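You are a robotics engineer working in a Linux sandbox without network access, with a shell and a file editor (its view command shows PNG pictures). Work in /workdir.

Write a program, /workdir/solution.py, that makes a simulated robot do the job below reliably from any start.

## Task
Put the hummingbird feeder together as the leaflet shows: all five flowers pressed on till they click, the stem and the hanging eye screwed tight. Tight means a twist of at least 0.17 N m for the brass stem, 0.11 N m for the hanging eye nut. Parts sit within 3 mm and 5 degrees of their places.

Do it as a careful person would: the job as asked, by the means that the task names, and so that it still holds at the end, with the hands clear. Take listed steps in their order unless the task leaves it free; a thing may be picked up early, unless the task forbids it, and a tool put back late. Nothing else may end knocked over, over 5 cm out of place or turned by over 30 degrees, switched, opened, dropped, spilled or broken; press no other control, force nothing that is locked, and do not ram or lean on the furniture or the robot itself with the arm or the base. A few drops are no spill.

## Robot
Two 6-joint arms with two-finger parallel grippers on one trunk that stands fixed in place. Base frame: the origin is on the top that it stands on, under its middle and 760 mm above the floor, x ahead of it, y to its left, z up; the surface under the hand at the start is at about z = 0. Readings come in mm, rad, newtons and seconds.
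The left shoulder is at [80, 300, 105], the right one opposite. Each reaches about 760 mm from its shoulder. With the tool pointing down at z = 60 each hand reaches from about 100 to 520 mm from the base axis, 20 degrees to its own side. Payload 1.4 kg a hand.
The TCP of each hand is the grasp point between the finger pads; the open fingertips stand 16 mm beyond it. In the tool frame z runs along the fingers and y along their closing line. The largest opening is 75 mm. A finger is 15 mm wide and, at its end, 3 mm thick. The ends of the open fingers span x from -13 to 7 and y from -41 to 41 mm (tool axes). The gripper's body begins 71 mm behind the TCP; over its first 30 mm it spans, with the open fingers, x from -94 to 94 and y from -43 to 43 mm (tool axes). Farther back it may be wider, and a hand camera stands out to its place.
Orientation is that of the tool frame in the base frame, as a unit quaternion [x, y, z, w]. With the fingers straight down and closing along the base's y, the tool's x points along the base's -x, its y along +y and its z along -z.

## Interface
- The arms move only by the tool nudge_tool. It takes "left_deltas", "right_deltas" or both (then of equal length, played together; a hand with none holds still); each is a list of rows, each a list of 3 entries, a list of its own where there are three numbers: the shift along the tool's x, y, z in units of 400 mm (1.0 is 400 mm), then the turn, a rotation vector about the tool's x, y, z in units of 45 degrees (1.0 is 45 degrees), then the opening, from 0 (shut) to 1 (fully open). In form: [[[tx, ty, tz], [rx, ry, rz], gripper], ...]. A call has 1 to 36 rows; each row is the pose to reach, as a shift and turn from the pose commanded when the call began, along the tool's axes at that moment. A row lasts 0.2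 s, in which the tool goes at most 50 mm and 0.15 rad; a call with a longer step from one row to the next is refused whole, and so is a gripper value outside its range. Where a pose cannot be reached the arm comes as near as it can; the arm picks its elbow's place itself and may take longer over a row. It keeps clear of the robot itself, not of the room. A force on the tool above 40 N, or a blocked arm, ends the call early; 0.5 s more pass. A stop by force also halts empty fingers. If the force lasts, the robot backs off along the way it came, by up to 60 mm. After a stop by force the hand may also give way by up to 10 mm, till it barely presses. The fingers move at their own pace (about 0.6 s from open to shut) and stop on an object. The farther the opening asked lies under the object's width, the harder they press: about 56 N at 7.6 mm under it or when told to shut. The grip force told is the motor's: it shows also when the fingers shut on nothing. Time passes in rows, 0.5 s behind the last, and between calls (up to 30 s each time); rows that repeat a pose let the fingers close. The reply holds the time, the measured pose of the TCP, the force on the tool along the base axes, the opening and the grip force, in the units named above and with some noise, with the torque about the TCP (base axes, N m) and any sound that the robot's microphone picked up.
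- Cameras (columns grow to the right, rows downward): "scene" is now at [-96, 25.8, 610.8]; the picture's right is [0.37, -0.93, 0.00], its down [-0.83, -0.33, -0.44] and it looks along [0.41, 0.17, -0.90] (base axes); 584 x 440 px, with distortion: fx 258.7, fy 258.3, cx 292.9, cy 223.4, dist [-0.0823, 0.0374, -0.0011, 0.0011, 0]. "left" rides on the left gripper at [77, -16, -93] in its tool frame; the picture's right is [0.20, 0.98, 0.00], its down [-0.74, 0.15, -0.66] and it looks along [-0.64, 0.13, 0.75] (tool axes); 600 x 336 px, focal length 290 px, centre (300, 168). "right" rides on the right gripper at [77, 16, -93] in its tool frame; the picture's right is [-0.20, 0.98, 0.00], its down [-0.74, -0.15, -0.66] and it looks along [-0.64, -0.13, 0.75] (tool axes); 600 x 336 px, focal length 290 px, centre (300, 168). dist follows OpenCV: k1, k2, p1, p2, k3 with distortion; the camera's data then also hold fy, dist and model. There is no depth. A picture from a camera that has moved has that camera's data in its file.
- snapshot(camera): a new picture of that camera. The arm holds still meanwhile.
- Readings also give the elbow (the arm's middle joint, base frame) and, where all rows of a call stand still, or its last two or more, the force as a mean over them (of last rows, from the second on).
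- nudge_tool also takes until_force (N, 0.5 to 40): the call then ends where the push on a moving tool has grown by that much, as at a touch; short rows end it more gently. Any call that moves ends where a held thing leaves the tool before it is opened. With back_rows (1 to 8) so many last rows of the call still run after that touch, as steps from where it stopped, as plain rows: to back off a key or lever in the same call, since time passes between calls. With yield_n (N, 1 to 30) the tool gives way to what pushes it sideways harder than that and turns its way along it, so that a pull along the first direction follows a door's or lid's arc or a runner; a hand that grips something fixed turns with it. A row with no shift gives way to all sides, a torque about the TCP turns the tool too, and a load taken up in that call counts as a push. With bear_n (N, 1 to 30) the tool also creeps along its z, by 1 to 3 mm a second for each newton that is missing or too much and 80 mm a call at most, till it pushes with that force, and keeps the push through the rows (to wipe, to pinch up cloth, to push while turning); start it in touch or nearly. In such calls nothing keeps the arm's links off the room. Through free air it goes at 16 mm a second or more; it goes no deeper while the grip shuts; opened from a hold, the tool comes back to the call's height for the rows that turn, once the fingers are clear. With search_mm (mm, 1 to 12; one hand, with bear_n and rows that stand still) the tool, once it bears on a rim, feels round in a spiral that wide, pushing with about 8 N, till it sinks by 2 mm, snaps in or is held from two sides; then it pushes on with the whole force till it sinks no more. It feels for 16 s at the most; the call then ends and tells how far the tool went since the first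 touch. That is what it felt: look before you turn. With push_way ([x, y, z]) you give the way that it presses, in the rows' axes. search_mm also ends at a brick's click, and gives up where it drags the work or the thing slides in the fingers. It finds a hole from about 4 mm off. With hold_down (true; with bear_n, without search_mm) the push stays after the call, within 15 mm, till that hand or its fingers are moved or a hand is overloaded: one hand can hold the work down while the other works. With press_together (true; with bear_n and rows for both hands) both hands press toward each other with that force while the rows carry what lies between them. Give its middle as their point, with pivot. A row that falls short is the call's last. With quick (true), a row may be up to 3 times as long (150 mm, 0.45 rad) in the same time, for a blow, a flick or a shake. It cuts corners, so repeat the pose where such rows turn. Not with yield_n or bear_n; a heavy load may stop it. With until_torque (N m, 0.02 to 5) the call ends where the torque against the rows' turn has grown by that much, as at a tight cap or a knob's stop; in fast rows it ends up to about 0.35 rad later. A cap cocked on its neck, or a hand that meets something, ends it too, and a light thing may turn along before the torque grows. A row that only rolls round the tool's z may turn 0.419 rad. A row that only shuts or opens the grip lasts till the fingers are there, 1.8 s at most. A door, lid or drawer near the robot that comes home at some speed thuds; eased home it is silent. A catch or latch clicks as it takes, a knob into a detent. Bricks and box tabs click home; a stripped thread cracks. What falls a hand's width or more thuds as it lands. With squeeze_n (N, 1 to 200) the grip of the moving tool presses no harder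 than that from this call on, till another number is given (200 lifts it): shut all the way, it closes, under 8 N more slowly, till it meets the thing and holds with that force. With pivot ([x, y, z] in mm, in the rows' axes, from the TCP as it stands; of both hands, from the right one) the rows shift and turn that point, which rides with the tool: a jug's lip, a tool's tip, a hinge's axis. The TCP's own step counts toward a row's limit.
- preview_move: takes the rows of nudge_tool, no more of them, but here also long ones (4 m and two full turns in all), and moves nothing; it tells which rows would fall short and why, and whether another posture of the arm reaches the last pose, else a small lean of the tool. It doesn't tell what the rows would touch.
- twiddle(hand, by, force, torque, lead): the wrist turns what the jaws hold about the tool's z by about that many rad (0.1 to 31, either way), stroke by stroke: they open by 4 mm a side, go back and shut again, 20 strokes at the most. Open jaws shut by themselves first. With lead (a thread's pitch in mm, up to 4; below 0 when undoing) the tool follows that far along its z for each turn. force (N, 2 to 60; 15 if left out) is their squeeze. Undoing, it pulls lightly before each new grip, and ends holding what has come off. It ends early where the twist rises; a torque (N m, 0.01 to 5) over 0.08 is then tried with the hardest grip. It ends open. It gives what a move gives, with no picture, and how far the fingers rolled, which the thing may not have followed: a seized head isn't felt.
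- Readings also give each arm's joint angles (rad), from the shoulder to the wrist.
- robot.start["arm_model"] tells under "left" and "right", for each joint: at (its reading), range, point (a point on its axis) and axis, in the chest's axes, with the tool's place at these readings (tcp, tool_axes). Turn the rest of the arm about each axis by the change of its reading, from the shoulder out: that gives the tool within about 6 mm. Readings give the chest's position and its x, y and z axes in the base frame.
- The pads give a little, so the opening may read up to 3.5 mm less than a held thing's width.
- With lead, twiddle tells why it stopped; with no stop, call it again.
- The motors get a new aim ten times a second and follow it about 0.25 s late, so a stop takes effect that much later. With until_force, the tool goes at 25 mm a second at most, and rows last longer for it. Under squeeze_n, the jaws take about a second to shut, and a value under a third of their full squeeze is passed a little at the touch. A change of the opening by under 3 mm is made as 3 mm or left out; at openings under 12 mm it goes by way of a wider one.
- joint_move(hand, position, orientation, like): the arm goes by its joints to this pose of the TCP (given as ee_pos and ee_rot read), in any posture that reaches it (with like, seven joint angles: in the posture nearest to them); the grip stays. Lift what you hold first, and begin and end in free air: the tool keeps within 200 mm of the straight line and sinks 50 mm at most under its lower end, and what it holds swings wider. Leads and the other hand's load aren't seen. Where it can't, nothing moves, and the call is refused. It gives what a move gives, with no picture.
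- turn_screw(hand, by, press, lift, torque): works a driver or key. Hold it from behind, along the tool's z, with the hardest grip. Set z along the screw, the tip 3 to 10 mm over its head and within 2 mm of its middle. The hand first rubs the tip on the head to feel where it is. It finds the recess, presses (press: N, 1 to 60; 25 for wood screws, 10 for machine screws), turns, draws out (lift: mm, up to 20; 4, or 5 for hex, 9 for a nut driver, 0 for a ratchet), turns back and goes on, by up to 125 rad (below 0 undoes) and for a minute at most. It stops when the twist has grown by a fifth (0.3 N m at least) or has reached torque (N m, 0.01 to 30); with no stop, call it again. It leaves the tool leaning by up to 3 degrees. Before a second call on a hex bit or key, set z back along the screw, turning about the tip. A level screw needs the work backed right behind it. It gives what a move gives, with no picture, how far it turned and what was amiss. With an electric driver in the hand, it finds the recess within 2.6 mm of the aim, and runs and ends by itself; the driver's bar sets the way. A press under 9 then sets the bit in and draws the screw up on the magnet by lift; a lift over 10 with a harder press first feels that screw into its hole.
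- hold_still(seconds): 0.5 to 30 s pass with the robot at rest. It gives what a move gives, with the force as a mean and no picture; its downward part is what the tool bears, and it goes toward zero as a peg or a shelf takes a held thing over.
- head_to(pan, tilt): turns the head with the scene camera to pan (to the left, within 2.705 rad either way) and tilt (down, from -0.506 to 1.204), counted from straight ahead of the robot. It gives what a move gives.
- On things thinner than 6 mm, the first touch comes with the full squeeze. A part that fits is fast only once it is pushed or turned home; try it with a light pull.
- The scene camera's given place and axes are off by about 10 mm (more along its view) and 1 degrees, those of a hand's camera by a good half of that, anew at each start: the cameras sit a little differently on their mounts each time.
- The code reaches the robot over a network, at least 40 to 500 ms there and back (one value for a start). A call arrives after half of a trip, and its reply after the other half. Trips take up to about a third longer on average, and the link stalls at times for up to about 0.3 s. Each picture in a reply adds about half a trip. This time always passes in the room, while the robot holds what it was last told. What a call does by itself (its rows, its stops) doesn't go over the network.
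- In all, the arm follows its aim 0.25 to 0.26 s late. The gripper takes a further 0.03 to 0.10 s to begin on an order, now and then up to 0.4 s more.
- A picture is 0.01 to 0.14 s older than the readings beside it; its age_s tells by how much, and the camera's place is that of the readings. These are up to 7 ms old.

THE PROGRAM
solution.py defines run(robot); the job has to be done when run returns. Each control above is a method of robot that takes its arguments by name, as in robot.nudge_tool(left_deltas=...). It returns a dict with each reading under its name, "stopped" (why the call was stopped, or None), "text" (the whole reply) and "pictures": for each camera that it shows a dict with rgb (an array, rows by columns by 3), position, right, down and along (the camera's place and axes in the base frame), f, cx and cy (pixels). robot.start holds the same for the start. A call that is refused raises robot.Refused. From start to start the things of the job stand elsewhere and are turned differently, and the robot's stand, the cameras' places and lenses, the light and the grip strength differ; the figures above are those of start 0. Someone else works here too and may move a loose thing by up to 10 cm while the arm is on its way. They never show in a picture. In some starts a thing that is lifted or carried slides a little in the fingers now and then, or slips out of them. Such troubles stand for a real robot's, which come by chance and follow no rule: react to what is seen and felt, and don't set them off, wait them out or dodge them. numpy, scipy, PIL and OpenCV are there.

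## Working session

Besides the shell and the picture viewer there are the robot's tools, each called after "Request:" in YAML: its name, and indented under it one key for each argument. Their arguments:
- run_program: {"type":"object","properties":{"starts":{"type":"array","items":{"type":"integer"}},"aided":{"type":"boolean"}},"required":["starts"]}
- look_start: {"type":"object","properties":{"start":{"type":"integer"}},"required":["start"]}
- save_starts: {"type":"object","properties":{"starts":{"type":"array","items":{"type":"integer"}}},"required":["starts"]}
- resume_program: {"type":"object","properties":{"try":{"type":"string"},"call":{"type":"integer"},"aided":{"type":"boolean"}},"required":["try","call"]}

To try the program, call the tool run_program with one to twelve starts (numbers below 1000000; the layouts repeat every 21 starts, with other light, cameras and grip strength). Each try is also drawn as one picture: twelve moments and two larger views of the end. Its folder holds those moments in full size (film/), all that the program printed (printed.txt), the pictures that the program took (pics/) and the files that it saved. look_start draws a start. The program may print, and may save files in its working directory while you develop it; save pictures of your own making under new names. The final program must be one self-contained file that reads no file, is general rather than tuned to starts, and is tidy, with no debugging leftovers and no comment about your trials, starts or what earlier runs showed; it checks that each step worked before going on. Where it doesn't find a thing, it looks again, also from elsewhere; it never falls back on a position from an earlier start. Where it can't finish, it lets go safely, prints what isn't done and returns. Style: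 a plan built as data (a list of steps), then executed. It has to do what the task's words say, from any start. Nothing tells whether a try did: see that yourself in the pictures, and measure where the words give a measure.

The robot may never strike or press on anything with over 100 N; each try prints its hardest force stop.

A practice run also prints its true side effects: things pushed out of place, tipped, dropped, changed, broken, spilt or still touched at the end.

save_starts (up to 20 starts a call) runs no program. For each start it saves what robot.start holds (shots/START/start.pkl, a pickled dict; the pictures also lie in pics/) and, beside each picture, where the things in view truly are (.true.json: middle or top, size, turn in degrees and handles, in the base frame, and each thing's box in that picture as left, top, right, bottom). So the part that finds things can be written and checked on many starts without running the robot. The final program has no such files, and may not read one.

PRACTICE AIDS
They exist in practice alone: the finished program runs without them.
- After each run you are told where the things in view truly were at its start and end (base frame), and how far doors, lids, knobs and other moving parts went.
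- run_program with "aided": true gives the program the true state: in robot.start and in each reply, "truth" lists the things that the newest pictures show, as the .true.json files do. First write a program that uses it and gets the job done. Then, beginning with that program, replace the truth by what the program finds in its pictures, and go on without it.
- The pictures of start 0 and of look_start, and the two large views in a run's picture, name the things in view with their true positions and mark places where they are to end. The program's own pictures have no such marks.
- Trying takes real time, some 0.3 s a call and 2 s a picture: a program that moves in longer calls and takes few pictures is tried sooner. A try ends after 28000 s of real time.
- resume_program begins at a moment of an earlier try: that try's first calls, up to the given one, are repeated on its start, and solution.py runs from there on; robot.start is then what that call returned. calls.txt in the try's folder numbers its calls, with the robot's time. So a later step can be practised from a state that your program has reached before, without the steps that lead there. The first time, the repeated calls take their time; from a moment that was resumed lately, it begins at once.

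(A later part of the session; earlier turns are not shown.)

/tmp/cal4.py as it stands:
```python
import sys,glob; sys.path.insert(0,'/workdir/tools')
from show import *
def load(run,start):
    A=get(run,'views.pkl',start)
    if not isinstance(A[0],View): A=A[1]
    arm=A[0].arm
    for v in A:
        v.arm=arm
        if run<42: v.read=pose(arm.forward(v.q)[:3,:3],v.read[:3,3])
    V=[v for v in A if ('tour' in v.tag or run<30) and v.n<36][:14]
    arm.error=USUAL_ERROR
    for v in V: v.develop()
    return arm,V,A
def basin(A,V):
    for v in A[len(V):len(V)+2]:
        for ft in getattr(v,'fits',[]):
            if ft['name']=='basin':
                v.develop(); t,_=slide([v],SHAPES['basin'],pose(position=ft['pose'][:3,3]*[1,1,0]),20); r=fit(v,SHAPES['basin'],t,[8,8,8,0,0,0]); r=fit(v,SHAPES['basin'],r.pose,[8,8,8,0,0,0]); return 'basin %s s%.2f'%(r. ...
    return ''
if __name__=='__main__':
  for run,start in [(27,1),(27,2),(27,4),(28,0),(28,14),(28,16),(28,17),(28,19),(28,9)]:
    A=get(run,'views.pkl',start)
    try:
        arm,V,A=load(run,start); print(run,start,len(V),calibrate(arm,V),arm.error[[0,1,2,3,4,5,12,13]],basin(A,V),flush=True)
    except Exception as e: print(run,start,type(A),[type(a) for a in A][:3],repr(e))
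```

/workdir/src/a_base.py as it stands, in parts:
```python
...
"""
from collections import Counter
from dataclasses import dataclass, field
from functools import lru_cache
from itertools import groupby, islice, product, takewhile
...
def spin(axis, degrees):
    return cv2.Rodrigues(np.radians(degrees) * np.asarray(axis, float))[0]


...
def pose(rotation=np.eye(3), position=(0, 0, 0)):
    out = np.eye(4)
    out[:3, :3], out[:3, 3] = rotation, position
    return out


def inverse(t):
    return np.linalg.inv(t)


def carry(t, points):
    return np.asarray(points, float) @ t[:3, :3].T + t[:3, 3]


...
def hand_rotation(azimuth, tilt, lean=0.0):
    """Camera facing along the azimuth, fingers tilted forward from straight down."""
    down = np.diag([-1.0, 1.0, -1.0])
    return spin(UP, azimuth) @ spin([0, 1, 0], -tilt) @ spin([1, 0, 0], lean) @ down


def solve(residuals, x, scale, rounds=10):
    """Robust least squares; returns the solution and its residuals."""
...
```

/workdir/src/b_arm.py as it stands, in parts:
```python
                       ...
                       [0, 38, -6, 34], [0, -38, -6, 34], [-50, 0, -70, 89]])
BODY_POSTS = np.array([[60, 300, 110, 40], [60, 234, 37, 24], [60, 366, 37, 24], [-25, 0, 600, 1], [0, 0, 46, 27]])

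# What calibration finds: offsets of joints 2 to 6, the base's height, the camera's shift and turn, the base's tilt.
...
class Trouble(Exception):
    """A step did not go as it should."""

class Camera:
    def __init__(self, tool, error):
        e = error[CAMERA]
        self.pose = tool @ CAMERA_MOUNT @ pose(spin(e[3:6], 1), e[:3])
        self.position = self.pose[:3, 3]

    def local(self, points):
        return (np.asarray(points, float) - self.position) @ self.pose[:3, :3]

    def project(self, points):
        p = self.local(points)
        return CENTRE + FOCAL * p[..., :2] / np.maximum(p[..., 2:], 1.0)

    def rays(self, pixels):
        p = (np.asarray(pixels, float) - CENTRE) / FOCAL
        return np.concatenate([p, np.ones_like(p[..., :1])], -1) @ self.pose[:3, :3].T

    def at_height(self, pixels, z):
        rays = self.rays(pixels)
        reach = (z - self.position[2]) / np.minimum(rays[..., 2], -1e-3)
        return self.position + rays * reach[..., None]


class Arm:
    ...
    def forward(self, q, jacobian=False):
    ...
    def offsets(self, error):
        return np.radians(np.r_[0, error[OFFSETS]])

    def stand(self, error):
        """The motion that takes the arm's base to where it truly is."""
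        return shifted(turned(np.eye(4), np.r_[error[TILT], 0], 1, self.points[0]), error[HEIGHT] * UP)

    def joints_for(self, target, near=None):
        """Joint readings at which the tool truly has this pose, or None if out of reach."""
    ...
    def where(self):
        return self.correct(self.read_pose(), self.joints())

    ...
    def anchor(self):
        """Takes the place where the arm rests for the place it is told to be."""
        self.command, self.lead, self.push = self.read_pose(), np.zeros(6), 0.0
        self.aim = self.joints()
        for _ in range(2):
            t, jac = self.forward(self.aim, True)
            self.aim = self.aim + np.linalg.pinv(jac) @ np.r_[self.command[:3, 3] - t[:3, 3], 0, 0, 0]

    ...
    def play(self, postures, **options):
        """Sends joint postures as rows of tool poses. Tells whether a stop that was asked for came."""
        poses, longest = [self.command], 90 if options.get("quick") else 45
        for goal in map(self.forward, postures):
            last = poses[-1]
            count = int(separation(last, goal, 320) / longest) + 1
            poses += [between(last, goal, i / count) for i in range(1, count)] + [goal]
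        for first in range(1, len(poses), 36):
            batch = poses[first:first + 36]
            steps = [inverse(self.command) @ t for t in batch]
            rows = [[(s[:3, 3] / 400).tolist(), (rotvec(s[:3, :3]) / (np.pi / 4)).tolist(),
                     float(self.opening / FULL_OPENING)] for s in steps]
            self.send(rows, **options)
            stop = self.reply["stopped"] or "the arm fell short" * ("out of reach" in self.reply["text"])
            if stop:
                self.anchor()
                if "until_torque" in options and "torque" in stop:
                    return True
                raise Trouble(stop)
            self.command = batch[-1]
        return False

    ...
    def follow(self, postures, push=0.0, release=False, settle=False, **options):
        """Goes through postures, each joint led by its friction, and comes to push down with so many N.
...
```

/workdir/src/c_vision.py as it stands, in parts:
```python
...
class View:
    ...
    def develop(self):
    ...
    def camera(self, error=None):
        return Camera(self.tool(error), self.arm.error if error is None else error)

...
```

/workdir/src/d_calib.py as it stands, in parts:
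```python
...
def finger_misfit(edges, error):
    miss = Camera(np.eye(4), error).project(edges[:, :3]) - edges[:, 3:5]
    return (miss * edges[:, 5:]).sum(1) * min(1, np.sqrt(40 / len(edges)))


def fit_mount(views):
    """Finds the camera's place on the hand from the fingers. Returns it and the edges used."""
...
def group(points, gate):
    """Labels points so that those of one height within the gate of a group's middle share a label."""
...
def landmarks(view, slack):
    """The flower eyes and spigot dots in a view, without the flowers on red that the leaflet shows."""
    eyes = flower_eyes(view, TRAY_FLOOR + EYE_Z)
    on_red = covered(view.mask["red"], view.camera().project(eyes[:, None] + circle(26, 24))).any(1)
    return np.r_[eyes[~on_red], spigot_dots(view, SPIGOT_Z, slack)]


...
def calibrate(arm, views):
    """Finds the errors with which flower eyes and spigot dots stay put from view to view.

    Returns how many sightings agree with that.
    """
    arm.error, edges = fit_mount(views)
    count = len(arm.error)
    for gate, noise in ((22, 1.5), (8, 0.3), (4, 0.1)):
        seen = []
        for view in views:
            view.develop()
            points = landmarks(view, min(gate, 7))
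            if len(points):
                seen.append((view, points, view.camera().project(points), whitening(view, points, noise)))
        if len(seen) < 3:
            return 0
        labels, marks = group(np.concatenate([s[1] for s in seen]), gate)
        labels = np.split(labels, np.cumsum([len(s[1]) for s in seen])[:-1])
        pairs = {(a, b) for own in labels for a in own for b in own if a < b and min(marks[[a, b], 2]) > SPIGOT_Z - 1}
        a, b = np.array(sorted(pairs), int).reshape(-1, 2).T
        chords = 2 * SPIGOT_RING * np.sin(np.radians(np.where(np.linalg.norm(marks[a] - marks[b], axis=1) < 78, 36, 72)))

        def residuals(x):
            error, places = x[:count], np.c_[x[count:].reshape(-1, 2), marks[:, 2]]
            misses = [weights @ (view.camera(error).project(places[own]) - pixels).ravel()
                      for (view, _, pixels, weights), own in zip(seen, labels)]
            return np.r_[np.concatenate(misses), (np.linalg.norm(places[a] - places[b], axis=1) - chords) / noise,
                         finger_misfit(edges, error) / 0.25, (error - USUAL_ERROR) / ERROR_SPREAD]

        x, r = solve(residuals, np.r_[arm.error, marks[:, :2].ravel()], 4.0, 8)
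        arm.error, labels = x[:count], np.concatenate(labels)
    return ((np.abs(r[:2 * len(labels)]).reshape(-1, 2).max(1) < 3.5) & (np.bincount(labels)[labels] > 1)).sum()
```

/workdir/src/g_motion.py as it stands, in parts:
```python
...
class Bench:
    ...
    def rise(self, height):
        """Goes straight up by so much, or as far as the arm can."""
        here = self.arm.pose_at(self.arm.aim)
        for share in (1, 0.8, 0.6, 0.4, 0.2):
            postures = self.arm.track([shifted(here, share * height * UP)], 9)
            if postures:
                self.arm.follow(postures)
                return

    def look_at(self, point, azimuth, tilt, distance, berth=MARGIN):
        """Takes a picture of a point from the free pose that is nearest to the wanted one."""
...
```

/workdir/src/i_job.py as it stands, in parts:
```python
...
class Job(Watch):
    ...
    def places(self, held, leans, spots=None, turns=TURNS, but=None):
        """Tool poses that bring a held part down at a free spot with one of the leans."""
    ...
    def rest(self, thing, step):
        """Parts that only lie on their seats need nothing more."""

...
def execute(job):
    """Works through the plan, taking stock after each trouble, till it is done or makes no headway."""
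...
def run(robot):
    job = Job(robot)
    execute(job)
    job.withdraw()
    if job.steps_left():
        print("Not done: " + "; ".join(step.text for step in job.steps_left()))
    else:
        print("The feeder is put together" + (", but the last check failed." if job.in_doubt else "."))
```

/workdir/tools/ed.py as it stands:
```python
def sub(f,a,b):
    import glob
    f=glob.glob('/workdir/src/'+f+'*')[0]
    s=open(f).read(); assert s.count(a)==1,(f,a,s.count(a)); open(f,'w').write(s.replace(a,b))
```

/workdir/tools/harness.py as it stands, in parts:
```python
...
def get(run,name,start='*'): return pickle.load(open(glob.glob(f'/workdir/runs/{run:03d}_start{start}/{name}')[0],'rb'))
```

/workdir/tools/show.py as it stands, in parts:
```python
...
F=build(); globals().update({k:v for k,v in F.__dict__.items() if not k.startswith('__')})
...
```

```bash
cd /workdir; cat > /tmp/cal5.py <<'E'
import sys; sys.path.insert(0,'/tmp')
from cal4 import *
def full(run,start,noise=0.3,play=JOINT_PLAY,show=True):
    arm,V,A=load(run,start); calibrate(arm,V); e0=arm.error.copy(); _,edges=fit_mount(V)
    seen=[]
    for v in V:
        v.develop(); p=landmarks(v,5); p=p[p[:,0]<440]
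        if len(p): seen.append((v,p,v.camera().project(p)))
    labels,marks=group(np.concatenate([s[1] for s in seen]),9)
    cnt=np.bincount(labels); labels=np.split(labels,np.cumsum([len(s[1]) for s in seen])[:-1])
    pairs={(a,b) for own in labels for a in own for b in own if a<b and min(marks[[a,b],2])>SPIGOT_Z-1}
    a,b=np.array(sorted(pairs),int).reshape(-1,2).T
    chords=2*SPIGOT_RING*np.sin(np.radians(np.where(np.linalg.norm(marks[a]-marks[b],axis=1)<78,36,72)))
    n=len(seen); m=len(marks)
    def res(x):
        e=x[:14]; places=np.c_[x[14:14+2*m].reshape(-1,2),marks[:,2]]; d=x[14+2*m:].reshape(n,6); out=[]
        for (v,_,px),own,dq in zip(seen,labels,d):
            tool=arm.stand(e)@arm.forward(v.q+arm.offsets(e)+dq*play)@inverse(arm.forward(v.q))@v.read
            out.append((Camera(tool,e).project(places[own])-px).ravel()/noise)
        return np.r_[np.concatenate(out),d.ravel(),(np.linalg.norm(places[a]-places[b],axis=1)-chords)/0.2,finger_misfit(edges,e)/0.25,(e-USUAL_ERROR)/ERROR_SPREAD]
    x,r=solve(res,np.r_[e0,marks[:,:2].ravel(),np.zeros(6*n)],4.0,12)
    arm.error=x[:14]; print(run,start,x[[0,1,2,3,4,5,12,13]],basin(A,V))
    k=0
    if show:
        for (v,p,_),own,dq in zip(seen,labels,x[14+2*m:].reshape(n,6)):
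            if (cnt[own]>1).any(): print(' ',v.n,np.degrees(v.q).round(),np.degrees(dq*play).round(2),(r[k:k+2*len(p)]*noise).round(1))
            k+=2*len(p)
if __name__=='__main__':
    full(43,63); full(28,0); full(43,63,play=JOINT_PLAY*2.5);  full(42,53)
E
python3 /tmp/cal5.py
```

```text
43 63 [ 0.95  0.04  5.7  -0.92  1.32 -4.05 -0.08 -0.97] basin [ 189.6 -132.6    1.8] s0.96
  4 [ -7. -34. 123.  73.  76. -63.] [-0.04  0.01  0.02  0.03  0.2  -0.01] [-0.1  0.   0.1 -0.1]
  6 [-14. -14. 114.  69. 100. -96.] [ 0.04 -0.   -0.01 -0.17 -0.26  0.05] [ 0.2  0.1  0.  -0.1 -0.1  0. ]
  9 [-38. -25. 119.  66.  79.  43.] [-0.   -0.    0.    0.04  0.13 -0.02] [-0.   0.   0.   0.1  0.  -0.1]
  11 [-46. -17. 115.  78.  81. 105.] [-0.1  -0.01 -0.    0.07  0.01  0.05] [ 0.   0.2  0.   0.1  0.1 -0.3 -0.1  0.  -0.  -0.1  0.1  0.  -0.1  0.   0.   0.1]
  13 [-18. -29. 122.  59. 102.  66.] [ 0.02  0.    0.01  0.04 -0.06  0.  ] [ 0.  -0.  -0.   0.   0.1 -0. ]
  15 [  3.  -2. 103.  71.  83.  74.] [-0.02 -0.01 -0.01  0.02  0.08 -0.04] [-0.1 -0.1  0.2 -0.1 -0.   0.2 -0.2  0.2]
  17 [27.  3. 98. 75. 79. 48.] [-0.03 -0.   -0.01 -0.04  0.16 -0.04] [-0.1 -0.   0.1  0.1 -0.   0. ]
  26 [ 47. -10. 108.  77.  98. -24.] [ 0.07  0.    0.    0.01 -0.18  0.01] [-0.1  0.   0.   0. ]
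  28 [ 43.  -6. 108.  69. 100. -88.] [ 0.06  0.    0.01 -0.02 -0.1  -0.  ] [ 0.2  0.  -0.2 -0.   0.   0.1 -0.1 -0.1]
28 0 [ 0.92  0.36  5.37 -0.82  1.46 -2.59 -0.08 -1.12] 
  3 [ -7. -34. 123.  74.  76. -64.] [-0.    0.    0.01  0.01  0.08 -0.01] [-0.   0.   0.  -0.1]
  5 [-14. -14. 114.  69.  99. -96.] [ 0.04 -0.   -0.01 -0.19 -0.28  0.04] [ 0.2  0.1  0.  -0.2 -0.2  0. ]
  8 [-39. -23. 119.  66.  78.  42.] [ 0.01  0.    0.01  0.06  0.08 -0.01] [-0.   0.   0.   0.1  0.  -0.1]
  10 [-47. -16. 115.  79.  80. 103.] [-0.04 -0.    0.    0.09  0.02  0.03] [ 0.1  0.   0.   0.   0.   0.1 -0.1 -0.1 -0.  -0.   0.   0.   0.1  0.2]
  12 [-19. -27. 122.  59. 101.  65.] [ 0.05  0.    0.01  0.05 -0.04 -0.03] [-0.1 -0.2 -0.   0.1  0.1  0. ]
  14 [  3.  -2. 103.  71.  83.  74.] [-0.11 -0.01 -0.02  0.02  0.2  -0.01] [ 0.1 -0.1 -0.1 -0.1  0.1  0.2 -0.1  0.3]
  16 [28.  3. 98. 76. 80. 48.] [-0.08 -0.   -0.02 -0.06  0.16 -0.02] [-0.   0.1]
  24 [ 47. -10. 108.  77.  99. -23.] [ 0.06  0.    0.01  0.04 -0.18  0.01] [-0.1 -0.   0.   0. ]
  26 [ 44.  -6. 108.  69. 101. -87.] [ 0.07  0.    0.01 -0.04 -0.07  0.  ] [ 0.1 -0.  -0.   0.2 -0.1  0.  -0.  -0.2]
43 63 [ 0.89  0.81  5.08 -0.88  1.4  -1.32 -0.07 -1.06] basin [ 189.7 -132.4    1.8] s0.95
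  4 [ -7. -34. 123.  73.  76. -63.] [-0.03  0.01  0.03  0.04  0.17  0.01] [-0.1  0.   0.1 -0.1]
  6 [-14. -14. 114.  69. 100. -96.] [-0.06  0.01  0.02 -0.24 -0.34  0.07] [ 0.1  0.  -0.  -0.1 -0.1  0. ]
  9 [-38. -25. 119.  66.  79.  43.] [-0.01 -0.   -0.    0.09  0.24  0.  ] [ 0.   0.1  0.   0.  -0.  -0.1]
  11 [-46. -17. 115.  78.  81. 105.] [-0.15 -0.02 -0.03  0.12  0.06  0.08] [-0.1  0.2  0.   0.1  0.1 -0.2 -0.1  0.  -0.  -0.1  0.1 -0.  -0.1 -0.   0.   0.1]
  13 [-18. -29. 122.  59. 102.  66.] [-0.02  0.01  0.02  0.13 -0.01  0.01] [ 0.  0. -0.  0.  0. -0.]
  15 [  3.  -2. 103.  71.  83.  74.] [-0.01 -0.02 -0.07  0.07  0.07 -0.09] [-0.1 -0.1  0.1 -0.   0.   0.1 -0.1  0.1]
  17 [27.  3. 98. 75. 79. 48.] [ 0.06  0.   -0.01 -0.05  0.19 -0.1 ] [-0.1 -0.1  0.   0.1 -0.   0. ]
  26 [ 47. -10. 108.  77.  98. -24.] [ 0.1  -0.   -0.01 -0.02 -0.23  0.01] [-0.  0.  0.  0.]
  28 [ 43.  -6. 108.  69. 100. -88.] [ 0.11  0.02  0.05 -0.11 -0.19 -0.  ] [ 0.2  0.  -0.1 -0.  -0.   0.  -0.1 -0.1]
42 53 [ 1.12 -0.33  3.51 -0.23  0.41 -2.95 -0.1  -1.15] basin [ 169.5 -137.4    0.3] s1.00
  4 [ -8. -33. 122.  74.  76. -63.] [-0.01  0.    0.01  0.02  0.1  -0.  ] [-0.1  0.   0.1 -0.1]
  6 [-14. -14. 114.  69.  99. -96.] [ 0.07  0.01 -0.01 -0.17 -0.17  0.01] [ 0.3  0.  -0.  -0.2 -0.2  0.1]
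  9 [-37. -25. 119.  66.  80.  43.] [ 0.03  0.   -0.   -0.03  0.01 -0.02] [-0.1  0.   0.   0.   0.1 -0.1]
  11 [-46. -16. 115.  79.  81. 105.] [-0.11  0.   -0.   -0.04 -0.02  0.03] [-0.  -0.1  0.1 -0.  -0.  -0.1 -0.2  0.   0.   0.2  0.1 -0.1]
  13 [-18. -30. 122.  58. 102.  66.] [ 0.06 -0.01 -0.    0.15 -0.03 -0.01] [-0.6 -0.4  0.1  0.6  0.4  0. ]
  15 [  3.  -2. 103.  71.  83.  74.] [-0.02 -0.   -0.    0.05  0.06 -0.  ] [-0.  -0.1  0.  -0.1  0.   0.1 -0.   0.2]
  17 [27.  3. 98. 75. 79. 48.] [-0.05 -0.    0.    0.02  0.18 -0.03] [-0.  -0.   0.   0.1]
  26 [ 47. -10. 109.  77.  98. -24.] [ 0.03 -0.   -0.01 -0.02 -0.06  0.  ] [-0.  0.]
  28 [ 43.  -6. 108.  69. 100. -89.] [ 0.01  0.    0.    0.02 -0.06  0.02] [ 0.  0.  0.  0. -0. -0. -0. -0.]
```

```bash
cd /workdir; python3 - <<'E'
import sys; sys.path.insert(0,'/workdir/tools')
from ed import *
sub('d','((22, 1.5), (8, 0.3), (4, 0.1))','((26, 1.5), (22, 1.0), (12, 0.3), (7, 0.2))')
E
cat > /tmp/cal6.py <<'E'
import sys; sys.path.insert(0,'/tmp')
from cal4 import *
runs=[(43,63),(28,0),(38,32),(42,53),(27,1),(27,2),(33,2),(42,23),(43,44),(27,4),(28,14),(28,16),(38,37),(28,17),(28,19),(38,40),(42,61),(43,82),(28,9),(34,9),(35,15),(37,10)]
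for run,start in runs[int(sys.argv[1])::2]:
    arm,V,A=load(run,start); t=time.time(); n=calibrate(arm,V); print(run,start,'L%d'%(start%21),n,arm.error[[0,1,2,3,4,5,12,13]],basin(A,V),'%.0fs'%(time.time()-t),flush=True)
E
(OMP_NUM_THREADS=1 python3 /tmp/cal6.py 0 > /tmp/c0.txt & OMP_NUM_THREADS=1 python3 /tmp/cal6.py 1 > /tmp/c1.txt; wait); cat /tmp/c0.txt /tmp/c1.txt | sort -k3,3
```

```text
28 0 L0 27 [ 0.7   0.42  5.41 -0.77  1.46 -3.36 -0.01 -1.22]  5s
43 63 L0 29 [-0.08 -1.16  6.88 -0.69  1.77 -8.86 -0.76 -0.92] basin [ 190.2 -133.6   14.8] s0.88 7s
27 1 L1 37 [ 0.85  0.31  2.39 -0.06 -1.91  0.06 -0.18 -0.76]  4s
37 10 L10 35 [ 0.74  0.28  0.56  1.99  0.84  0.39 -0.13 -0.82] basin [ 273.  -145.    -1.4] s0.95 4s
38 32 L11 25 [ 1.19 -0.98  4.04 -0.31  0.35 -4.15 -0.1  -1.11] basin [ 170.1 -136.4   -0.1] s1.00 5s
42 53 L11 24 [ 1.04 -0.63  3.76 -0.2   0.37 -3.73 -0.02 -1.15] basin [ 169.6 -137.4    0.8] s1.00 6s
28 14 L14 39 [ 1.16  0.08  0.83 -0.63  3.29  1.16 -0.09 -1.13]  4s
35 15 L15 33 [ 1.04 -0.69  0.01  1.93  0.9  -0.78 -0.04 -0.75] basin [ 298.5 -129.4   -0.5] s0.95 4s
28 16 L16 40 [ 0.67  0.14 -2.61  1.47 -0.15  2.04 -0.19 -1.01]  4s
38 37 L16 34 [ 1.11 -0.03 -2.63  1.37 -0.38  1.37 -0.19 -1.13] basin [ 339.6 -128.    -0.3] s0.95 4s
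28 17 L17 34 [ 1.07  0.35  1.95 -0.   -0.68 -0.48  0.09 -1.21]  4s
28 19 L19 40 [ 1.04 -0.24  1.66  0.4   0.37 -0.95 -0.21 -1.04]  5s
38 40 L19 41 [ 0.99 -0.26  1.71  0.33  0.32 -1.99 -0.16 -1.15] basin [287.1 -97.1   0.9] s0.95 5s
42 61 L19 38 [ 0.97 -1.03  2.57  0.38  0.66 -3.85 -0.08 -1.25] basin [289.  -98.6   0.7] s1.00 5s
43 82 L19 40 [ 1.03  0.1   1.37  0.3   0.18 -1.38 -0.15 -1.12] basin [287.6 -97.2  -0.1] s0.97 4s
27 2 L2 34 [ 1.42  0.16  0.03  0.33 -1.44  2.12 -0.13 -1.17]  4s
33 2 L2 34 [ 1.22  0.32  0.    0.3  -1.54  2.25 -0.14 -1.13] basin [ 335.1 -113.5    0.3] s0.94 4s
42 23 L2 37 [ 1.31  0.2   0.04  0.35 -1.49  1.37 -0.16 -1.22] basin [ 336.  -113.4    0.5] s0.95 4s
43 44 L2 36 [ 1.31  0.09  0.17  0.34 -1.38  0.22 -0.15 -1.2 ] basin [ 335.1 -114.     0.8] s0.96 5s
27 4 L4 35 [ 1.17  0.23 -3.39 -1.22 -0.55  3.77  0.   -1.08]  4s
28 9 L9 33 [ 1.39 -0.27 -0.79  1.2  -2.4   1.09 -0.19 -1.15]  4s
34 9 L9 37 [ 1.36 -0.39 -0.67  1.14 -2.6   0.29 -0.15 -1.17] basin [ 240.2 -123.     0. ] s0.00 4s
```

```bash
cd /workdir; cat > /tmp/cal7.py <<'E'
import sys; sys.path.insert(0,'/tmp')
from cal4 import *
_l=F.landmarks
for name,keep in (('all',lambda p:p[:,0]<9e9),('no far',lambda p:p[:,0]<440),('no stem',lambda p:(p[:,0]>440)|(p[:,0]<280))):
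    F.landmarks=lambda v,s:(lambda p:p[keep(p)])(_l(v,s))
    arm,V,A=load(43,63); print(name,calibrate(arm,V),arm.error[[0,1,2,3,4,5,12,13]],basin(A,V))
for v in V:
    v.develop(); print(v.n,_l(v,7).round().tolist())
E
python3 /tmp/cal7.py
```

```text
all 29 [-0.08 -1.16  6.88 -0.69  1.77 -8.86 -0.76 -0.92] basin [ 190.2 -133.6   14.8] s0.88
no far 29 [ 0.88 -0.19  5.95 -0.95  1.26 -5.2  -0.03 -1.  ] basin [ 189.5 -132.5    1.9] s0.95
no stem 29 [-0.08 -1.17  6.89 -0.68  1.77 -8.87 -0.77 -0.92] basin [ 190.2 -133.6   14.8] s0.88
4 [[206.0, 259.0, 18.0], [207.0, 196.0, 18.0]]
6 [[111.0, 401.0, 20.0], [168.0, 382.0, 20.0], [204.0, 430.0, 20.0]]
9 [[113.0, 460.0, 21.0], [112.0, 400.0, 20.0], [169.0, 382.0, 20.0]]
11 [[145.0, 262.0, 18.0], [205.0, 261.0, 18.0], [145.0, 200.0, 18.0], [112.0, 401.0, 20.0], [168.0, 382.0, 20.0], [204.0, 430.0, 20.0], [169.0, 480.0, 20.0], [113.0, 462.0, 20.0]]
13 [[175.0, 470.0, 20.0], [113.0, 460.0, 20.0], [112.0, 401.0, 20.0], [169.0, 382.0, 20.0]]
15 [[204.0, 200.0, 19.0], [144.0, 199.0, 18.0], [144.0, 261.0, 18.0], [204.0, 262.0, 18.0]]
17 [[204.0, 201.0, 18.0], [143.0, 200.0, 18.0], [297.0, 150.0, 18.0]]
19 []
22 []
24 [[314.0, 148.0, 18.0]]
26 [[208.0, 199.0, 18.0], [158.0, 136.0, 18.0]]
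28 [[144.0, 261.0, 18.0], [204.0, 198.0, 18.0], [205.0, 261.0, 18.0], [144.0, 198.0, 18.0], [510.0, 33.0, 20.0], [474.0, 117.0, 20.0], [451.0, 24.0, 20.0]]
30 []
32 []
```

```bash
cd /workdir; python3 - <<'E'
import sys; sys.path.insert(0,'/workdir/tools')
from ed import *
sub('d','''        labels = np.split(labels, np.cumsum([len(s[1]) for s in seen])[:-1])
        pairs = {(a, b) for own in labels for a in own for b in own if a < b and min(marks[[a, b], 2]) > SPIGOT_Z - 1}
''','''        shared = np.bincount(labels) > 1
        spigot = shared & (marks[:, 2] > SPIGOT_Z - 1)
        labels = np.split(labels, np.cumsum([len(s[1]) for s in seen])[:-1])
        pairs = {(a, b) for own in labels for a in own for b in own if a < b and spigot[a] and spigot[b]}
''')
sub('d','& (np.bincount(labels)[labels] > 1)).sum()','& shared[labels]).sum()')
sub('d','((26, 1.5), (22, 1.0), (12, 0.3), (7, 0.2))','((26, 1.5), (18, 1.0), (8, 0.3), (5, 0.15))')
E
(OMP_NUM_THREADS=1 python3 /tmp/cal6.py 0 > /tmp/c0.txt & OMP_NUM_THREADS=1 python3 /tmp/cal6.py 1 > /tmp/c1.txt; wait); cat /tmp/c0.txt /tmp/c1.txt | sort -k3,3
```

```text
28 0 L0 27 [ 0.84  0.42  5.38 -0.87  1.37 -2.67 -0.04 -1.06]  5s
43 63 L0 29 [ 0.76  0.07  5.77 -1.03  1.12 -4.35 -0.04 -0.87] basin [ 189.3 -132.4    2.3] s0.96 5s
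27 1 L1 37 [ 0.74  0.28  2.46 -0.06 -1.92 -0.22 -0.18 -0.71]  4s
37 10 L10 35 [ 0.63  0.29  0.59  1.97  0.81  0.28 -0.12 -0.76] basin [ 272.8 -144.9   -1.1] s0.95 4s
38 32 L11 24 [ 1.11  0.33  2.95 -0.11  0.64 -0.06 -0.15 -1.15] basin [ 170.6 -136.1   -0.6] s1.00 4s
42 53 L11 25 [ 0.84  0.41  2.99 -0.22  0.39 -1.38 -0.11 -1.13] basin [ 169.5 -137.2    0.7] s1.00 4s
28 14 L14 39 [ 1.07  0.27  0.72 -0.65  3.24  1.41 -0.06 -1.12]  4s
35 15 L15 32 [ 0.79 -0.04 -0.48  1.9   0.9   0.88 -0.1  -0.71] basin [ 298.3 -129.2    0.5] s0.95 4s
28 16 L16 40 [ 0.58  0.17 -2.58  1.44 -0.21  1.8  -0.17 -0.99]  4s
38 37 L16 34 [ 1.05  0.05 -2.68  1.38 -0.38  1.5  -0.18 -1.13] basin [ 339.6 -128.    -0.2] s0.95 4s
28 17 L17 34 [ 1.06  0.29  2.04 -0.03 -0.74 -0.89  0.14 -1.21]  4s
28 19 L19 41 [ 0.95 -0.07  1.56  0.37  0.33 -0.85 -0.21 -1.07]  4s
38 40 L19 42 [ 0.88  0.09  1.44  0.3   0.28 -1.19 -0.15 -1.15] basin [287.1 -97.1   1. ] s0.95 4s
42 61 L19 39 [ 0.8  -0.73  2.4   0.35  0.64 -3.47 -0.08 -1.23] basin [288.9 -98.5   0.9] s1.00 4s
43 82 L19 40 [ 1.01  0.13  1.34  0.29  0.15 -1.41 -0.14 -1.13] basin [287.6 -97.2  -0.1] s0.97 4s
27 2 L2 34 [ 1.27  0.39 -0.16  0.32 -1.48  2.17 -0.13 -1.24]  4s
33 2 L2 34 [ 1.07  0.49 -0.13  0.28 -1.57  2.04 -0.16 -1.22] basin [ 335.2 -113.6    0.9] s0.94 4s
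42 23 L2 37 [ 1.25  0.39 -0.11  0.32 -1.53  1.72 -0.16 -1.24] basin [ 336.  -113.4    0.6] s0.94 4s
43 44 L2 36 [ 1.17  0.24  0.05  0.35 -1.42  0.05 -0.16 -1.26] basin [ 335.2 -114.1    1.4] s0.95 4s
27 4 L4 35 [ 1.08  0.32 -3.42 -1.24 -0.59  3.66  0.04 -1.09]  4s
28 9 L9 33 [ 1.38 -0.28 -0.79  1.2  -2.41  0.94 -0.18 -1.17]  4s
34 9 L9 33 [ 1.46 -0.52 -0.61  1.09 -2.6  -0.02 -0.16 -1.18] basin [ 240.2 -123.     0. ] s0.00 4s
```

```bash
cd /workdir; head -c 900 runs/043_start63/calls.txt; echo; ls runs/043_start63/pics | head -8; cat runs/043_start63/pics/004_left.json 2>/dev/null | head -c 900; python3 - <<'E'
import pickle,glob,numpy as np
np.set_printoptions(suppress=True,precision=2,linewidth=160)
P=[pickle.load(open(f,'rb')) for f in glob.glob('/workdir/shots/*/start.pkl')]
a=np.array([np.r_[p['right_ee_pos'],p['right_ee_rot']] for p in P]); print(len(P),a.min(0),a.max(0))
print(np.array(P[0]['arm_model']['right']['range']))
E
```

```text
1 1.0 s nudge_tool
2 2.8 s nudge_tool
3 9.4 s nudge_tool
4 9.5 s snapshot
5 15.4 s nudge_tool
6 15.5 s snapshot
7 23.5 s nudge_tool
8 27.7 s nudge_tool
9 27.7 s snapshot
10 35.3 s nudge_tool
11 35.4 s snapshot
12 41.9 s nudge_tool
13 41.9 s snapshot
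14 47.5 s nudge_tool
15 47.6 s snapshot
16 53.5 s nudge_tool
17 53.6 s snapshot
18 59.1 s nudge_tool
19 59.2 s snapshot
20 67.1 s nudge_tool
21 68.1 s nudge_tool
22 68.2 s snapshot
23 73.5 s nudge_tool
24 73.6 s snapshot
25 78.9 s nudge_tool
26 79.0 s snapshot
27 85.3 s nudge_tool
28 85.4 s snapshot
29 91.2 s nudge_tool
30 91.2 s snapshot
31 96.8 s nudge_tool
32 96.8 s snapshot
33 114.5 s nudge_tool
34 114.5 s snapshot
35 115.6 s nudge_tool
36 117.2 s nudge_tool
37 118.2 s nudge_tool
38 119.0 s nudge_tool
39 120.0 s nudge_tool
40 120.8 s nudge_tool
41 121.8 s nudge_tool
42 122.6 s nudge_tool
43 123.6 s nudge_tool

000_left.json
000_left.png
000_right.json
000_right.png
000_scene.json
000_scene.png
005_left.json
005_left.png
21 [ 394.9  -295.7   118.5    -0.01    1.      0.     -0.02] [ 399.4  -294.4   127.4     0.01    1.      0.01   -0.  ]
[[-2.58  3.02]
 [-1.54  2.06]
 [ 0.    0.  ]
 [ 0.03  3.05]
 [-1.54  1.54]
 [ 0.03  3.11]
 [-2.06  2.06]]
```

```bash
cd /workdir; python3 - <<'E'
import sys; sys.path.insert(0,'/workdir/tools')
from ed import *
sub('a','''BODY_POSTS = np.array([[60, 300, 110, 40], [60, 234, 37, 24], [60, 366, 37, 24], [-25, 0, 600, 1], [0, 0, 46, 27]])
''','''BODY_POSTS = np.array([[60, 300, 110, 40], [60, 234, 37, 24], [60, 366, 37, 24], [-25, 0, 600, 1], [0, 0, 46, 27],
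                       [60, -300, 150, 45], [60, -234, 37, 24]])
''') if 'BODY_POSTS' in open('/workdir/src/a_base.py').read() else sub('b','''BODY_POSTS = np.array([[60, 300, 110, 40], [60, 234, 37, 24], [60, 366, 37, 24], [-25, 0, 600, 1], [0, 0, 46, 27]])
''','''BODY_POSTS = np.array([[60, 300, 110, 40], [60, 234, 37, 24], [60, 366, 37, 24], [-25, 0, 600, 1], [0, 0, 46, 27],
                       [60, -300, 150, 45], [60, -234, 37, 24]])
''')
sub('b','''class Camera:''','''class Shortfall(Trouble):
    """The robot would not take the arm all the way."""


def fold_right_arm(robot):
    """Raises the idle hand and draws it back, which leaves the left arm room on that side."""
    shares = np.linspace(0, 1, 25)[1:].tolist()
    robot.nudge_tool(right_deltas=[[[0.35 * s * s, 0, -s], [0, -2 * s * s, 0], 1] for s in shares])


class Camera:''')
sub('b','''            stop = self.reply["stopped"] or "the arm fell short" * ("out of reach" in self.reply["text"])
            if stop:
                self.anchor()
                if "until_torque" in options and "torque" in stop:
                    return True
                raise Trouble(stop)
''','''            stop = self.reply["stopped"]
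            if stop or "out of reach" in self.reply["text"]:
                self.anchor()
                if stop and "until_torque" in options and "torque" in stop:
                    return True
                raise Trouble(stop) if stop else Shortfall("the arm fell short")
''')
sub('g','''            if postures:
                self.arm.follow(postures)
                return
''','''            if postures:
                with suppress(Shortfall):
                    self.arm.follow(postures)
                return
''')
sub('a','from collections import Counter\n','from collections import Counter\nfrom contextlib import suppress\n')
sub('i','''    job = Job(robot)
    execute(job)''','''    fold_right_arm(robot)
    job = Job(robot)
    execute(job)''')
E
python3 - <<'E'
import sys; sys.path.insert(0,'/workdir/tools')
from show import *
A=get(43,'views.pkl',63); arm=A[0].arm; arm.error=np.zeros(14)
q=arm.rest.copy(); T0=arm.forward(q)
for s in np.linspace(0,1,9):
    T=T0@pose(spin([0,1,0],-90*s*s),[140*s*s,0,-400*s]); q=arm.joints_for(T,q); print(s,T[:3,3].round(),np.degrees(q).round())
E
grep -h "DONE" runs/043_start82/dev.txt | cut -c1-90; cat solution.py; sed -n 1,12p tools/mock.py
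```

```text
0.0 [397. 295. 103.] [ 1. 25. 79. 77. 90.  1.]
[47] DONE stand the basin within reach t 151.6 real 175 basin[193, -20, 35]t0y153 basin[19
[74] DONE lay the cover on the basin t 217.0 real 276 cover[193, -19, 43]t0y-158 basin[193
[101] DONE press flower 1 on till it clicks t 276.2 real 383 port[218, 262, 13]t0y0 port[2
[127] DONE press flower 2 on till it clicks t 331.2 real 494 port[218, 262, 13]t0y0 port[2
[153] DONE press flower 3 on till it clicks t 386.8 real 599 port[218, 262, 13]t0y0 port[2
[174] DONE press flower 4 on till it clicks t 434.6 real 689 port[218, 262, 13]t0y0 port[2
[199] DONE press flower 5 on till it clicks t 489.0 real 785 port[155, -53, 49]t0y-15 port
[270] DONE screw the brass stem tight t 714.3 real 1326 stem[193, -21, 107]t0y-5 basin[193
[299] DONE slide the ant moat cup onto the stem t 782.4 real 1432 cup[193, -21, 132]t0y-14
[417] DONE screw the hanging eye tight t 1119.5 real 2142 nut[193, -21, 166]t0y117 walnut[
import sys; sys.path.insert(0,'/workdir/tools')
from devrun import run
"""kinematic dry run: no pictures, perfect arm"""
import sys; sys.path.insert(0,'/workdir/tools')
from harness import *
F=build(); globals().update({k:v for k,v in F.__dict__.items() if not k.startswith('__')})
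class Rb:
    class Refused(Exception): pass
    start=pickle.load(open('/workdir/shots/7/start.pkl','rb'))
class M: path=[]; rows=0; calls=0; width=75; job=None; ext=[]
def play(s,postures,**o):
    q=s.aim; M.rows+=len(postures); M.calls+=1
    g=M.job.gauge()
    for p in postures:AttributeError: 'NoneType' object has no attribute 'degrees'

The above exception was the direct cause of the following exception:

Traceback (most recent call last):
  File "<stdin>", line 6, in <module>
TypeError: loop of ufunc does not support argument 0 of type NoneType which has no callable degrees method
```

```bash
cd /workdir; python3 - <<'E'
import sys; sys.path.insert(0,'/workdir/tools')
from show import *
A=get(43,'views.pkl',63); arm=A[0].arm; arm.error=np.zeros(14); arm.leeway=lambda q:1
q=arm.rest.copy(); T0=pose(hand_rotation(0,0),[395,298,127])
for s in np.linspace(0,1,9):
    T=T0@pose(spin([0,1,0],-90*s),[130*s,0,-400*s]); q=arm.joints_for(T,q); print(s,T[:3,3].round(),np.degrees(q).round(),carry(T,BODY)[:,0].max().round())
E
```

```text
0.0 [395. 298. 127.] [ 0. 24. 75. 81. 90.  0.] 489.0
0.125 [379. 298. 177.] [ 0. 11. 80. 78. 90.  0.] 457.0
0.25 [362. 298. 227.] [ 0. -0. 82. 76. 90.  0.] 422.0
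0.375 [346. 298. 277.] [ 0. -9. 81. 75. 90.  0.] 385.0
0.5 [330. 298. 327.] [  1. -17.  78.  74.  90.   0.] 346.0
0.625 [314. 298. 377.] [  1. -22.  74.  71.  91.   0.] 307.0
0.75 [298. 298. 427.] [  1. -26.  70.  68.  91.   0.] 268.0
0.875 [281. 298. 477.] [  2. -29.  66.  64.  92.   0.] 230.0
1.0 [265. 298. 527.] [  3. -31.  63.  58.  93.   0.] 194.0
```

```bash
cd /workdir; python3 - <<'E'
import sys; sys.path.insert(0,'/workdir/tools')
from ed import *
sub('b','''    shares = np.linspace(0, 1, 25)[1:].tolist()
    robot.nudge_tool(right_deltas=[[[0.35 * s * s, 0, -s], [0, -2 * s * s, 0], 1] for s in shares])
''','''    shares = np.linspace(0, 1, 15)[1:].tolist()
    robot.nudge_tool(right_deltas=[[[0.33 * s, 0, -s], [0, -2 * s, 0], 1] for s in shares])
''')
E
cat > solution.py <<'E'
import sys; sys.path.insert(0,'/workdir/tools')
import devrun
def run(robot): devrun.run(robot, stop=2)
E
```

```text
(no output)
```

Request:
run_program:
  starts: [63,24,26]
  aided: true

```text
start 63: the program ran to its end; ended at 283 s after 113 calls; force stops 0; side effects: none; picture: runs/044_start63/film.png
truly, at the start (base frame, mm): feeder basin middle [217.0, -129.0, 35.0], turned 30.0 degrees; feeder cover middle [175.0, 430.0, 15.0], turned -91.0 degrees; ant moat cup middle [300.0, 237.0, 18.0], turned -90.0 degrees; yellow flower port middle [168.0, 262.0, 13.0], turned 0.0 degrees; yellow flower port middle [168.0, 201.0, 13.0], turned 0.0 degrees; yellow flower port middle [180.0, 139.0, 13.0], turned -40.0 degrees; yellow flower port middle [228.0, 262.0, 13.0], turned 0.0 degrees; yellow flower port middle [228.0, 201.0, 13.0], turned 0.0 degrees; brass stem middle [300.0, 142.0, 53.0], turned 0.0 degrees; hanging eye nut middle [230.0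, 140.0, 24.0], turned 0.0 degrees; cream jug middle [400.0, -420.0, 73.0], turned -160.0 degrees; hummingbird feeder leaflet middle [535.0, 214.0, 133.0], turned -89.0 degrees; tray of feeder parts middle [240.0, 202.0, 8.0], turned -90.0 degrees; cup of rice middle [240.0, -330.0, 26.0], turned 0.0 degrees; juice glass middle [492.0, -120.0, 54.0], turned -90.0 degrees; citrus press middle [493.0, -120.0, 111.0], turned -90.0 degrees
truly, at the end (base frame, mm): feeder basin middle [210.0, -12.0, 35.0], turned 29.0 degrees; feeder cover middle [211.0, -12.0, 43.0], turned 127.0 degrees; ant moat cup middle [300.0, 237.0, 18.0], turned -90.0 degrees; yellow flower port middle [168.0, 262.0, 13.0], turned 0.0 degrees; yellow flower port middle [168.0, 201.0, 13.0], turned 0.0 degrees; yellow flower port middle [180.0, 139.0, 13.0], turned -40.0 degrees; yellow flower port middle [228.0, 262.0, 13.0], turned 0.0 degrees; yellow flower port middle [228.0, 201.0, 13.0], turned 0.0 degrees; brass stem middle [300.0, 142.0, 53.0], turned 0.0 degrees; hanging eye nut middle [230.0, 140.0, 24.0], turned 0.0 degrees; tray of feeder parts middle [240.0, 202.0, 8.0], turned -90.0 degrees; juice glass middle [492.0, -120.0, 54.0], turned -90.0 degrees; cup of rice middle [240.0, -330.0, 26.0], turned 0.0 degrees; citrus press middle [493.0, -120.0, 111.0], turned -90.0 degrees; hummingbird feeder leaflet middle [535.0, 214.0, 133.0], turned -89.0 degrees; citrus press lever middle [618.0, -120.0, 349.0], turned to 100.0 degrees (shut -6.0, open 100.0)
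truly, parts that move: wire bail turns from 0 (shut) to 115 (open) degrees: 0 at the start, 0 to 0 on the way, 0 at the end; citrus press lever turns from -6 (shut) to 100 (open) degrees: 100 at the start, 100 to 100 on the way, 100 at the end; measure button slides from 0 (shut) to 3 (open) mm: -0 at the start, -0 to -0 on the way, -0 at the end
40 do>stand_basin>fetch>pick
Trouble: stopped in row 5 (left hand): the held thing left the tool; the commanded pose is now the measured one
real 387 s

start 24: the program ran to its end; ended at 208 s after 70 calls; force stops 0; side effects: none; picture: runs/044_start24/film.png
truly, at the start (base frame, mm): feeder basin middle [332.0, -73.0, 35.0], turned 172.0 degrees; feeder cover middle [325.0, 421.0, 15.0], turned -96.0 degrees; ant moat cup middle [392.0, 227.0, 18.0], turned 158.0 degrees; yellow flower port middle [275.0, 288.0, 13.0], turned -42.0 degrees; yellow flower port middle [268.0, 201.0, 13.0], turned 0.0 degrees; yellow flower port middle [268.0, 140.0, 13.0], turned 0.0 degrees; yellow flower port middle [328.0, 262.0, 13.0], turned 0.0 degrees; yellow flower port middle [328.0, 201.0, 13.0], turned 0.0 degrees; brass stem middle [400.0, 142.0, 53.0], turned 0.0 degrees; hanging eye nut middle [330.0, 140.0, 24.0], turned 0.0 degrees; cup of rice middle [340.0, -330.0, 26.0], turned 0.0 degrees; tray of feeder parts middle [340.0, 202.0, 8.0], turned -90.0 degrees; cream jug middle [500.0, -420.0, 73.0], turned -160.0 degrees; hummingbird feeder leaflet middle [567.0, 210.0, 133.0], turned -89.0 degrees; walnut middle [298.0, -459.0, 23.0], turned -150.0 degrees; walnut middle [334.0, -480.0, 23.0], turned 90.0 degrees
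truly, at the end (base frame, mm): feeder basin middle [185.0, -19.0, 35.0], turned 152.0 degrees; feeder cover middle [185.0, -19.0, 43.0], turned -158.0 degrees; ant moat cup middle [392.0, 227.0, 18.0], turned 158.0 degrees; yellow flower port middle [275.0, 288.0, 13.0], turned -42.0 degrees; yellow flower port middle [268.0, 201.0, 13.0], turned 0.0 degrees; yellow flower port middle [268.0, 140.0, 13.0], turned 0.0 degrees; yellow flower port middle [328.0, 262.0, 13.0], turned 0.0 degrees; yellow flower port middle [328.0, 201.0, 13.0], turned 0.0 degrees; brass stem middle [400.0, 142.0, 53.0], turned 0.0 degrees; hanging eye nut middle [330.0, 140.0, 24.0], turned 0.0 degrees; tray of feeder parts middle [340.0, 202.0, 8.0], turned -90.0 degrees; cup of rice middle [340.0, -330.0, 26.0], turned 0.0 degrees; juice glass middle [592.0, -120.0, 54.0], turned -90.0 degrees; hummingbird feeder leaflet middle [567.0, 210.0, 133.0], turned -89.0 degrees
truly, parts that move: wire bail turns from 0 (shut) to 115 (open) degrees: 0 at the start, 0 to 0 on the way, 0 at the end
real 259 s

start 26: the program ran to its end; ended at 196 s after 76 calls; force stops 0; side effects: none; picture: runs/044_start26/film.png
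truly, at the start (base frame, mm): feeder basin middle [315.0, -95.0, 35.0], turned 164.0 degrees; feeder cover middle [324.0, 429.0, 15.0], turned -88.0 degrees; ant moat cup middle [400.0, 237.0, 18.0], turned -90.0 degrees; yellow flower port middle [268.0, 262.0, 13.0], turned 0.0 degrees; yellow flower port middle [268.0, 201.0, 13.0], turned 0.0 degrees; yellow flower port middle [268.0, 140.0, 13.0], turned 0.0 degrees; yellow flower port middle [328.0, 262.0, 13.0], turned 0.0 degrees; yellow flower port middle [328.0, 201.0, 13.0], turned 0.0 degrees; brass stem middle [400.0, 142.0, 53.0], turned 0.0 degrees; hanging eye nut middle [330.0, 140.0, 24.0], turned 0.0 degrees; cup of rice middle [340.0, -330.0, 26.0], turned 0.0 degrees; tray of feeder parts middle [340.0, 202.0, 8.0], turned -90.0 degrees; cream jug middle [500.0, -420.0, 73.0], turned -160.0 degrees; walnut middle [334.0, -480.0, 23.0], turned 90.0 degrees; nut bowl middle [310.0, -480.0, 21.0], turned 0.0 degrees; hummingbird feeder leaflet middle [613.0, 199.0, 133.0], turned -88.0 degrees
truly, at the end (base frame, mm): feeder basin middle [196.0, -13.0, 35.0], turned 156.0 degrees; feeder cover middle [196.0, -14.0, 43.0], turned -159.0 degrees; ant moat cup middle [400.0, 237.0, 18.0], turned -90.0 degrees; yellow flower port middle [268.0, 262.0, 13.0], turned 0.0 degrees; yellow flower port middle [268.0, 201.0, 13.0], turned 0.0 degrees; yellow flower port middle [268.0, 140.0, 13.0], turned 0.0 degrees; yellow flower port middle [328.0, 262.0, 13.0], turned 0.0 degrees; yellow flower port middle [328.0, 201.0, 13.0], turned 0.0 degrees; brass stem middle [400.0, 142.0, 53.0], turned 0.0 degrees; hanging eye nut middle [330.0, 140.0, 24.0], turned 0.0 degrees; tray of feeder parts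 middle [340.0, 202.0, 8.0], turned -90.0 degrees; cup of rice middle [340.0, -330.0, 26.0], turned 0.0 degrees; bean hopper middle [335.0, -125.0, -262.0], turned -90.0 degrees; juice glass middle [592.0, -120.0, 54.0], turned -90.0 degrees
truly, parts that move: wire bail turns from 0 (shut) to 115 (open) degrees: 0 at the start, 0 to 0 on the way, 0 at the end
real 255 s
```

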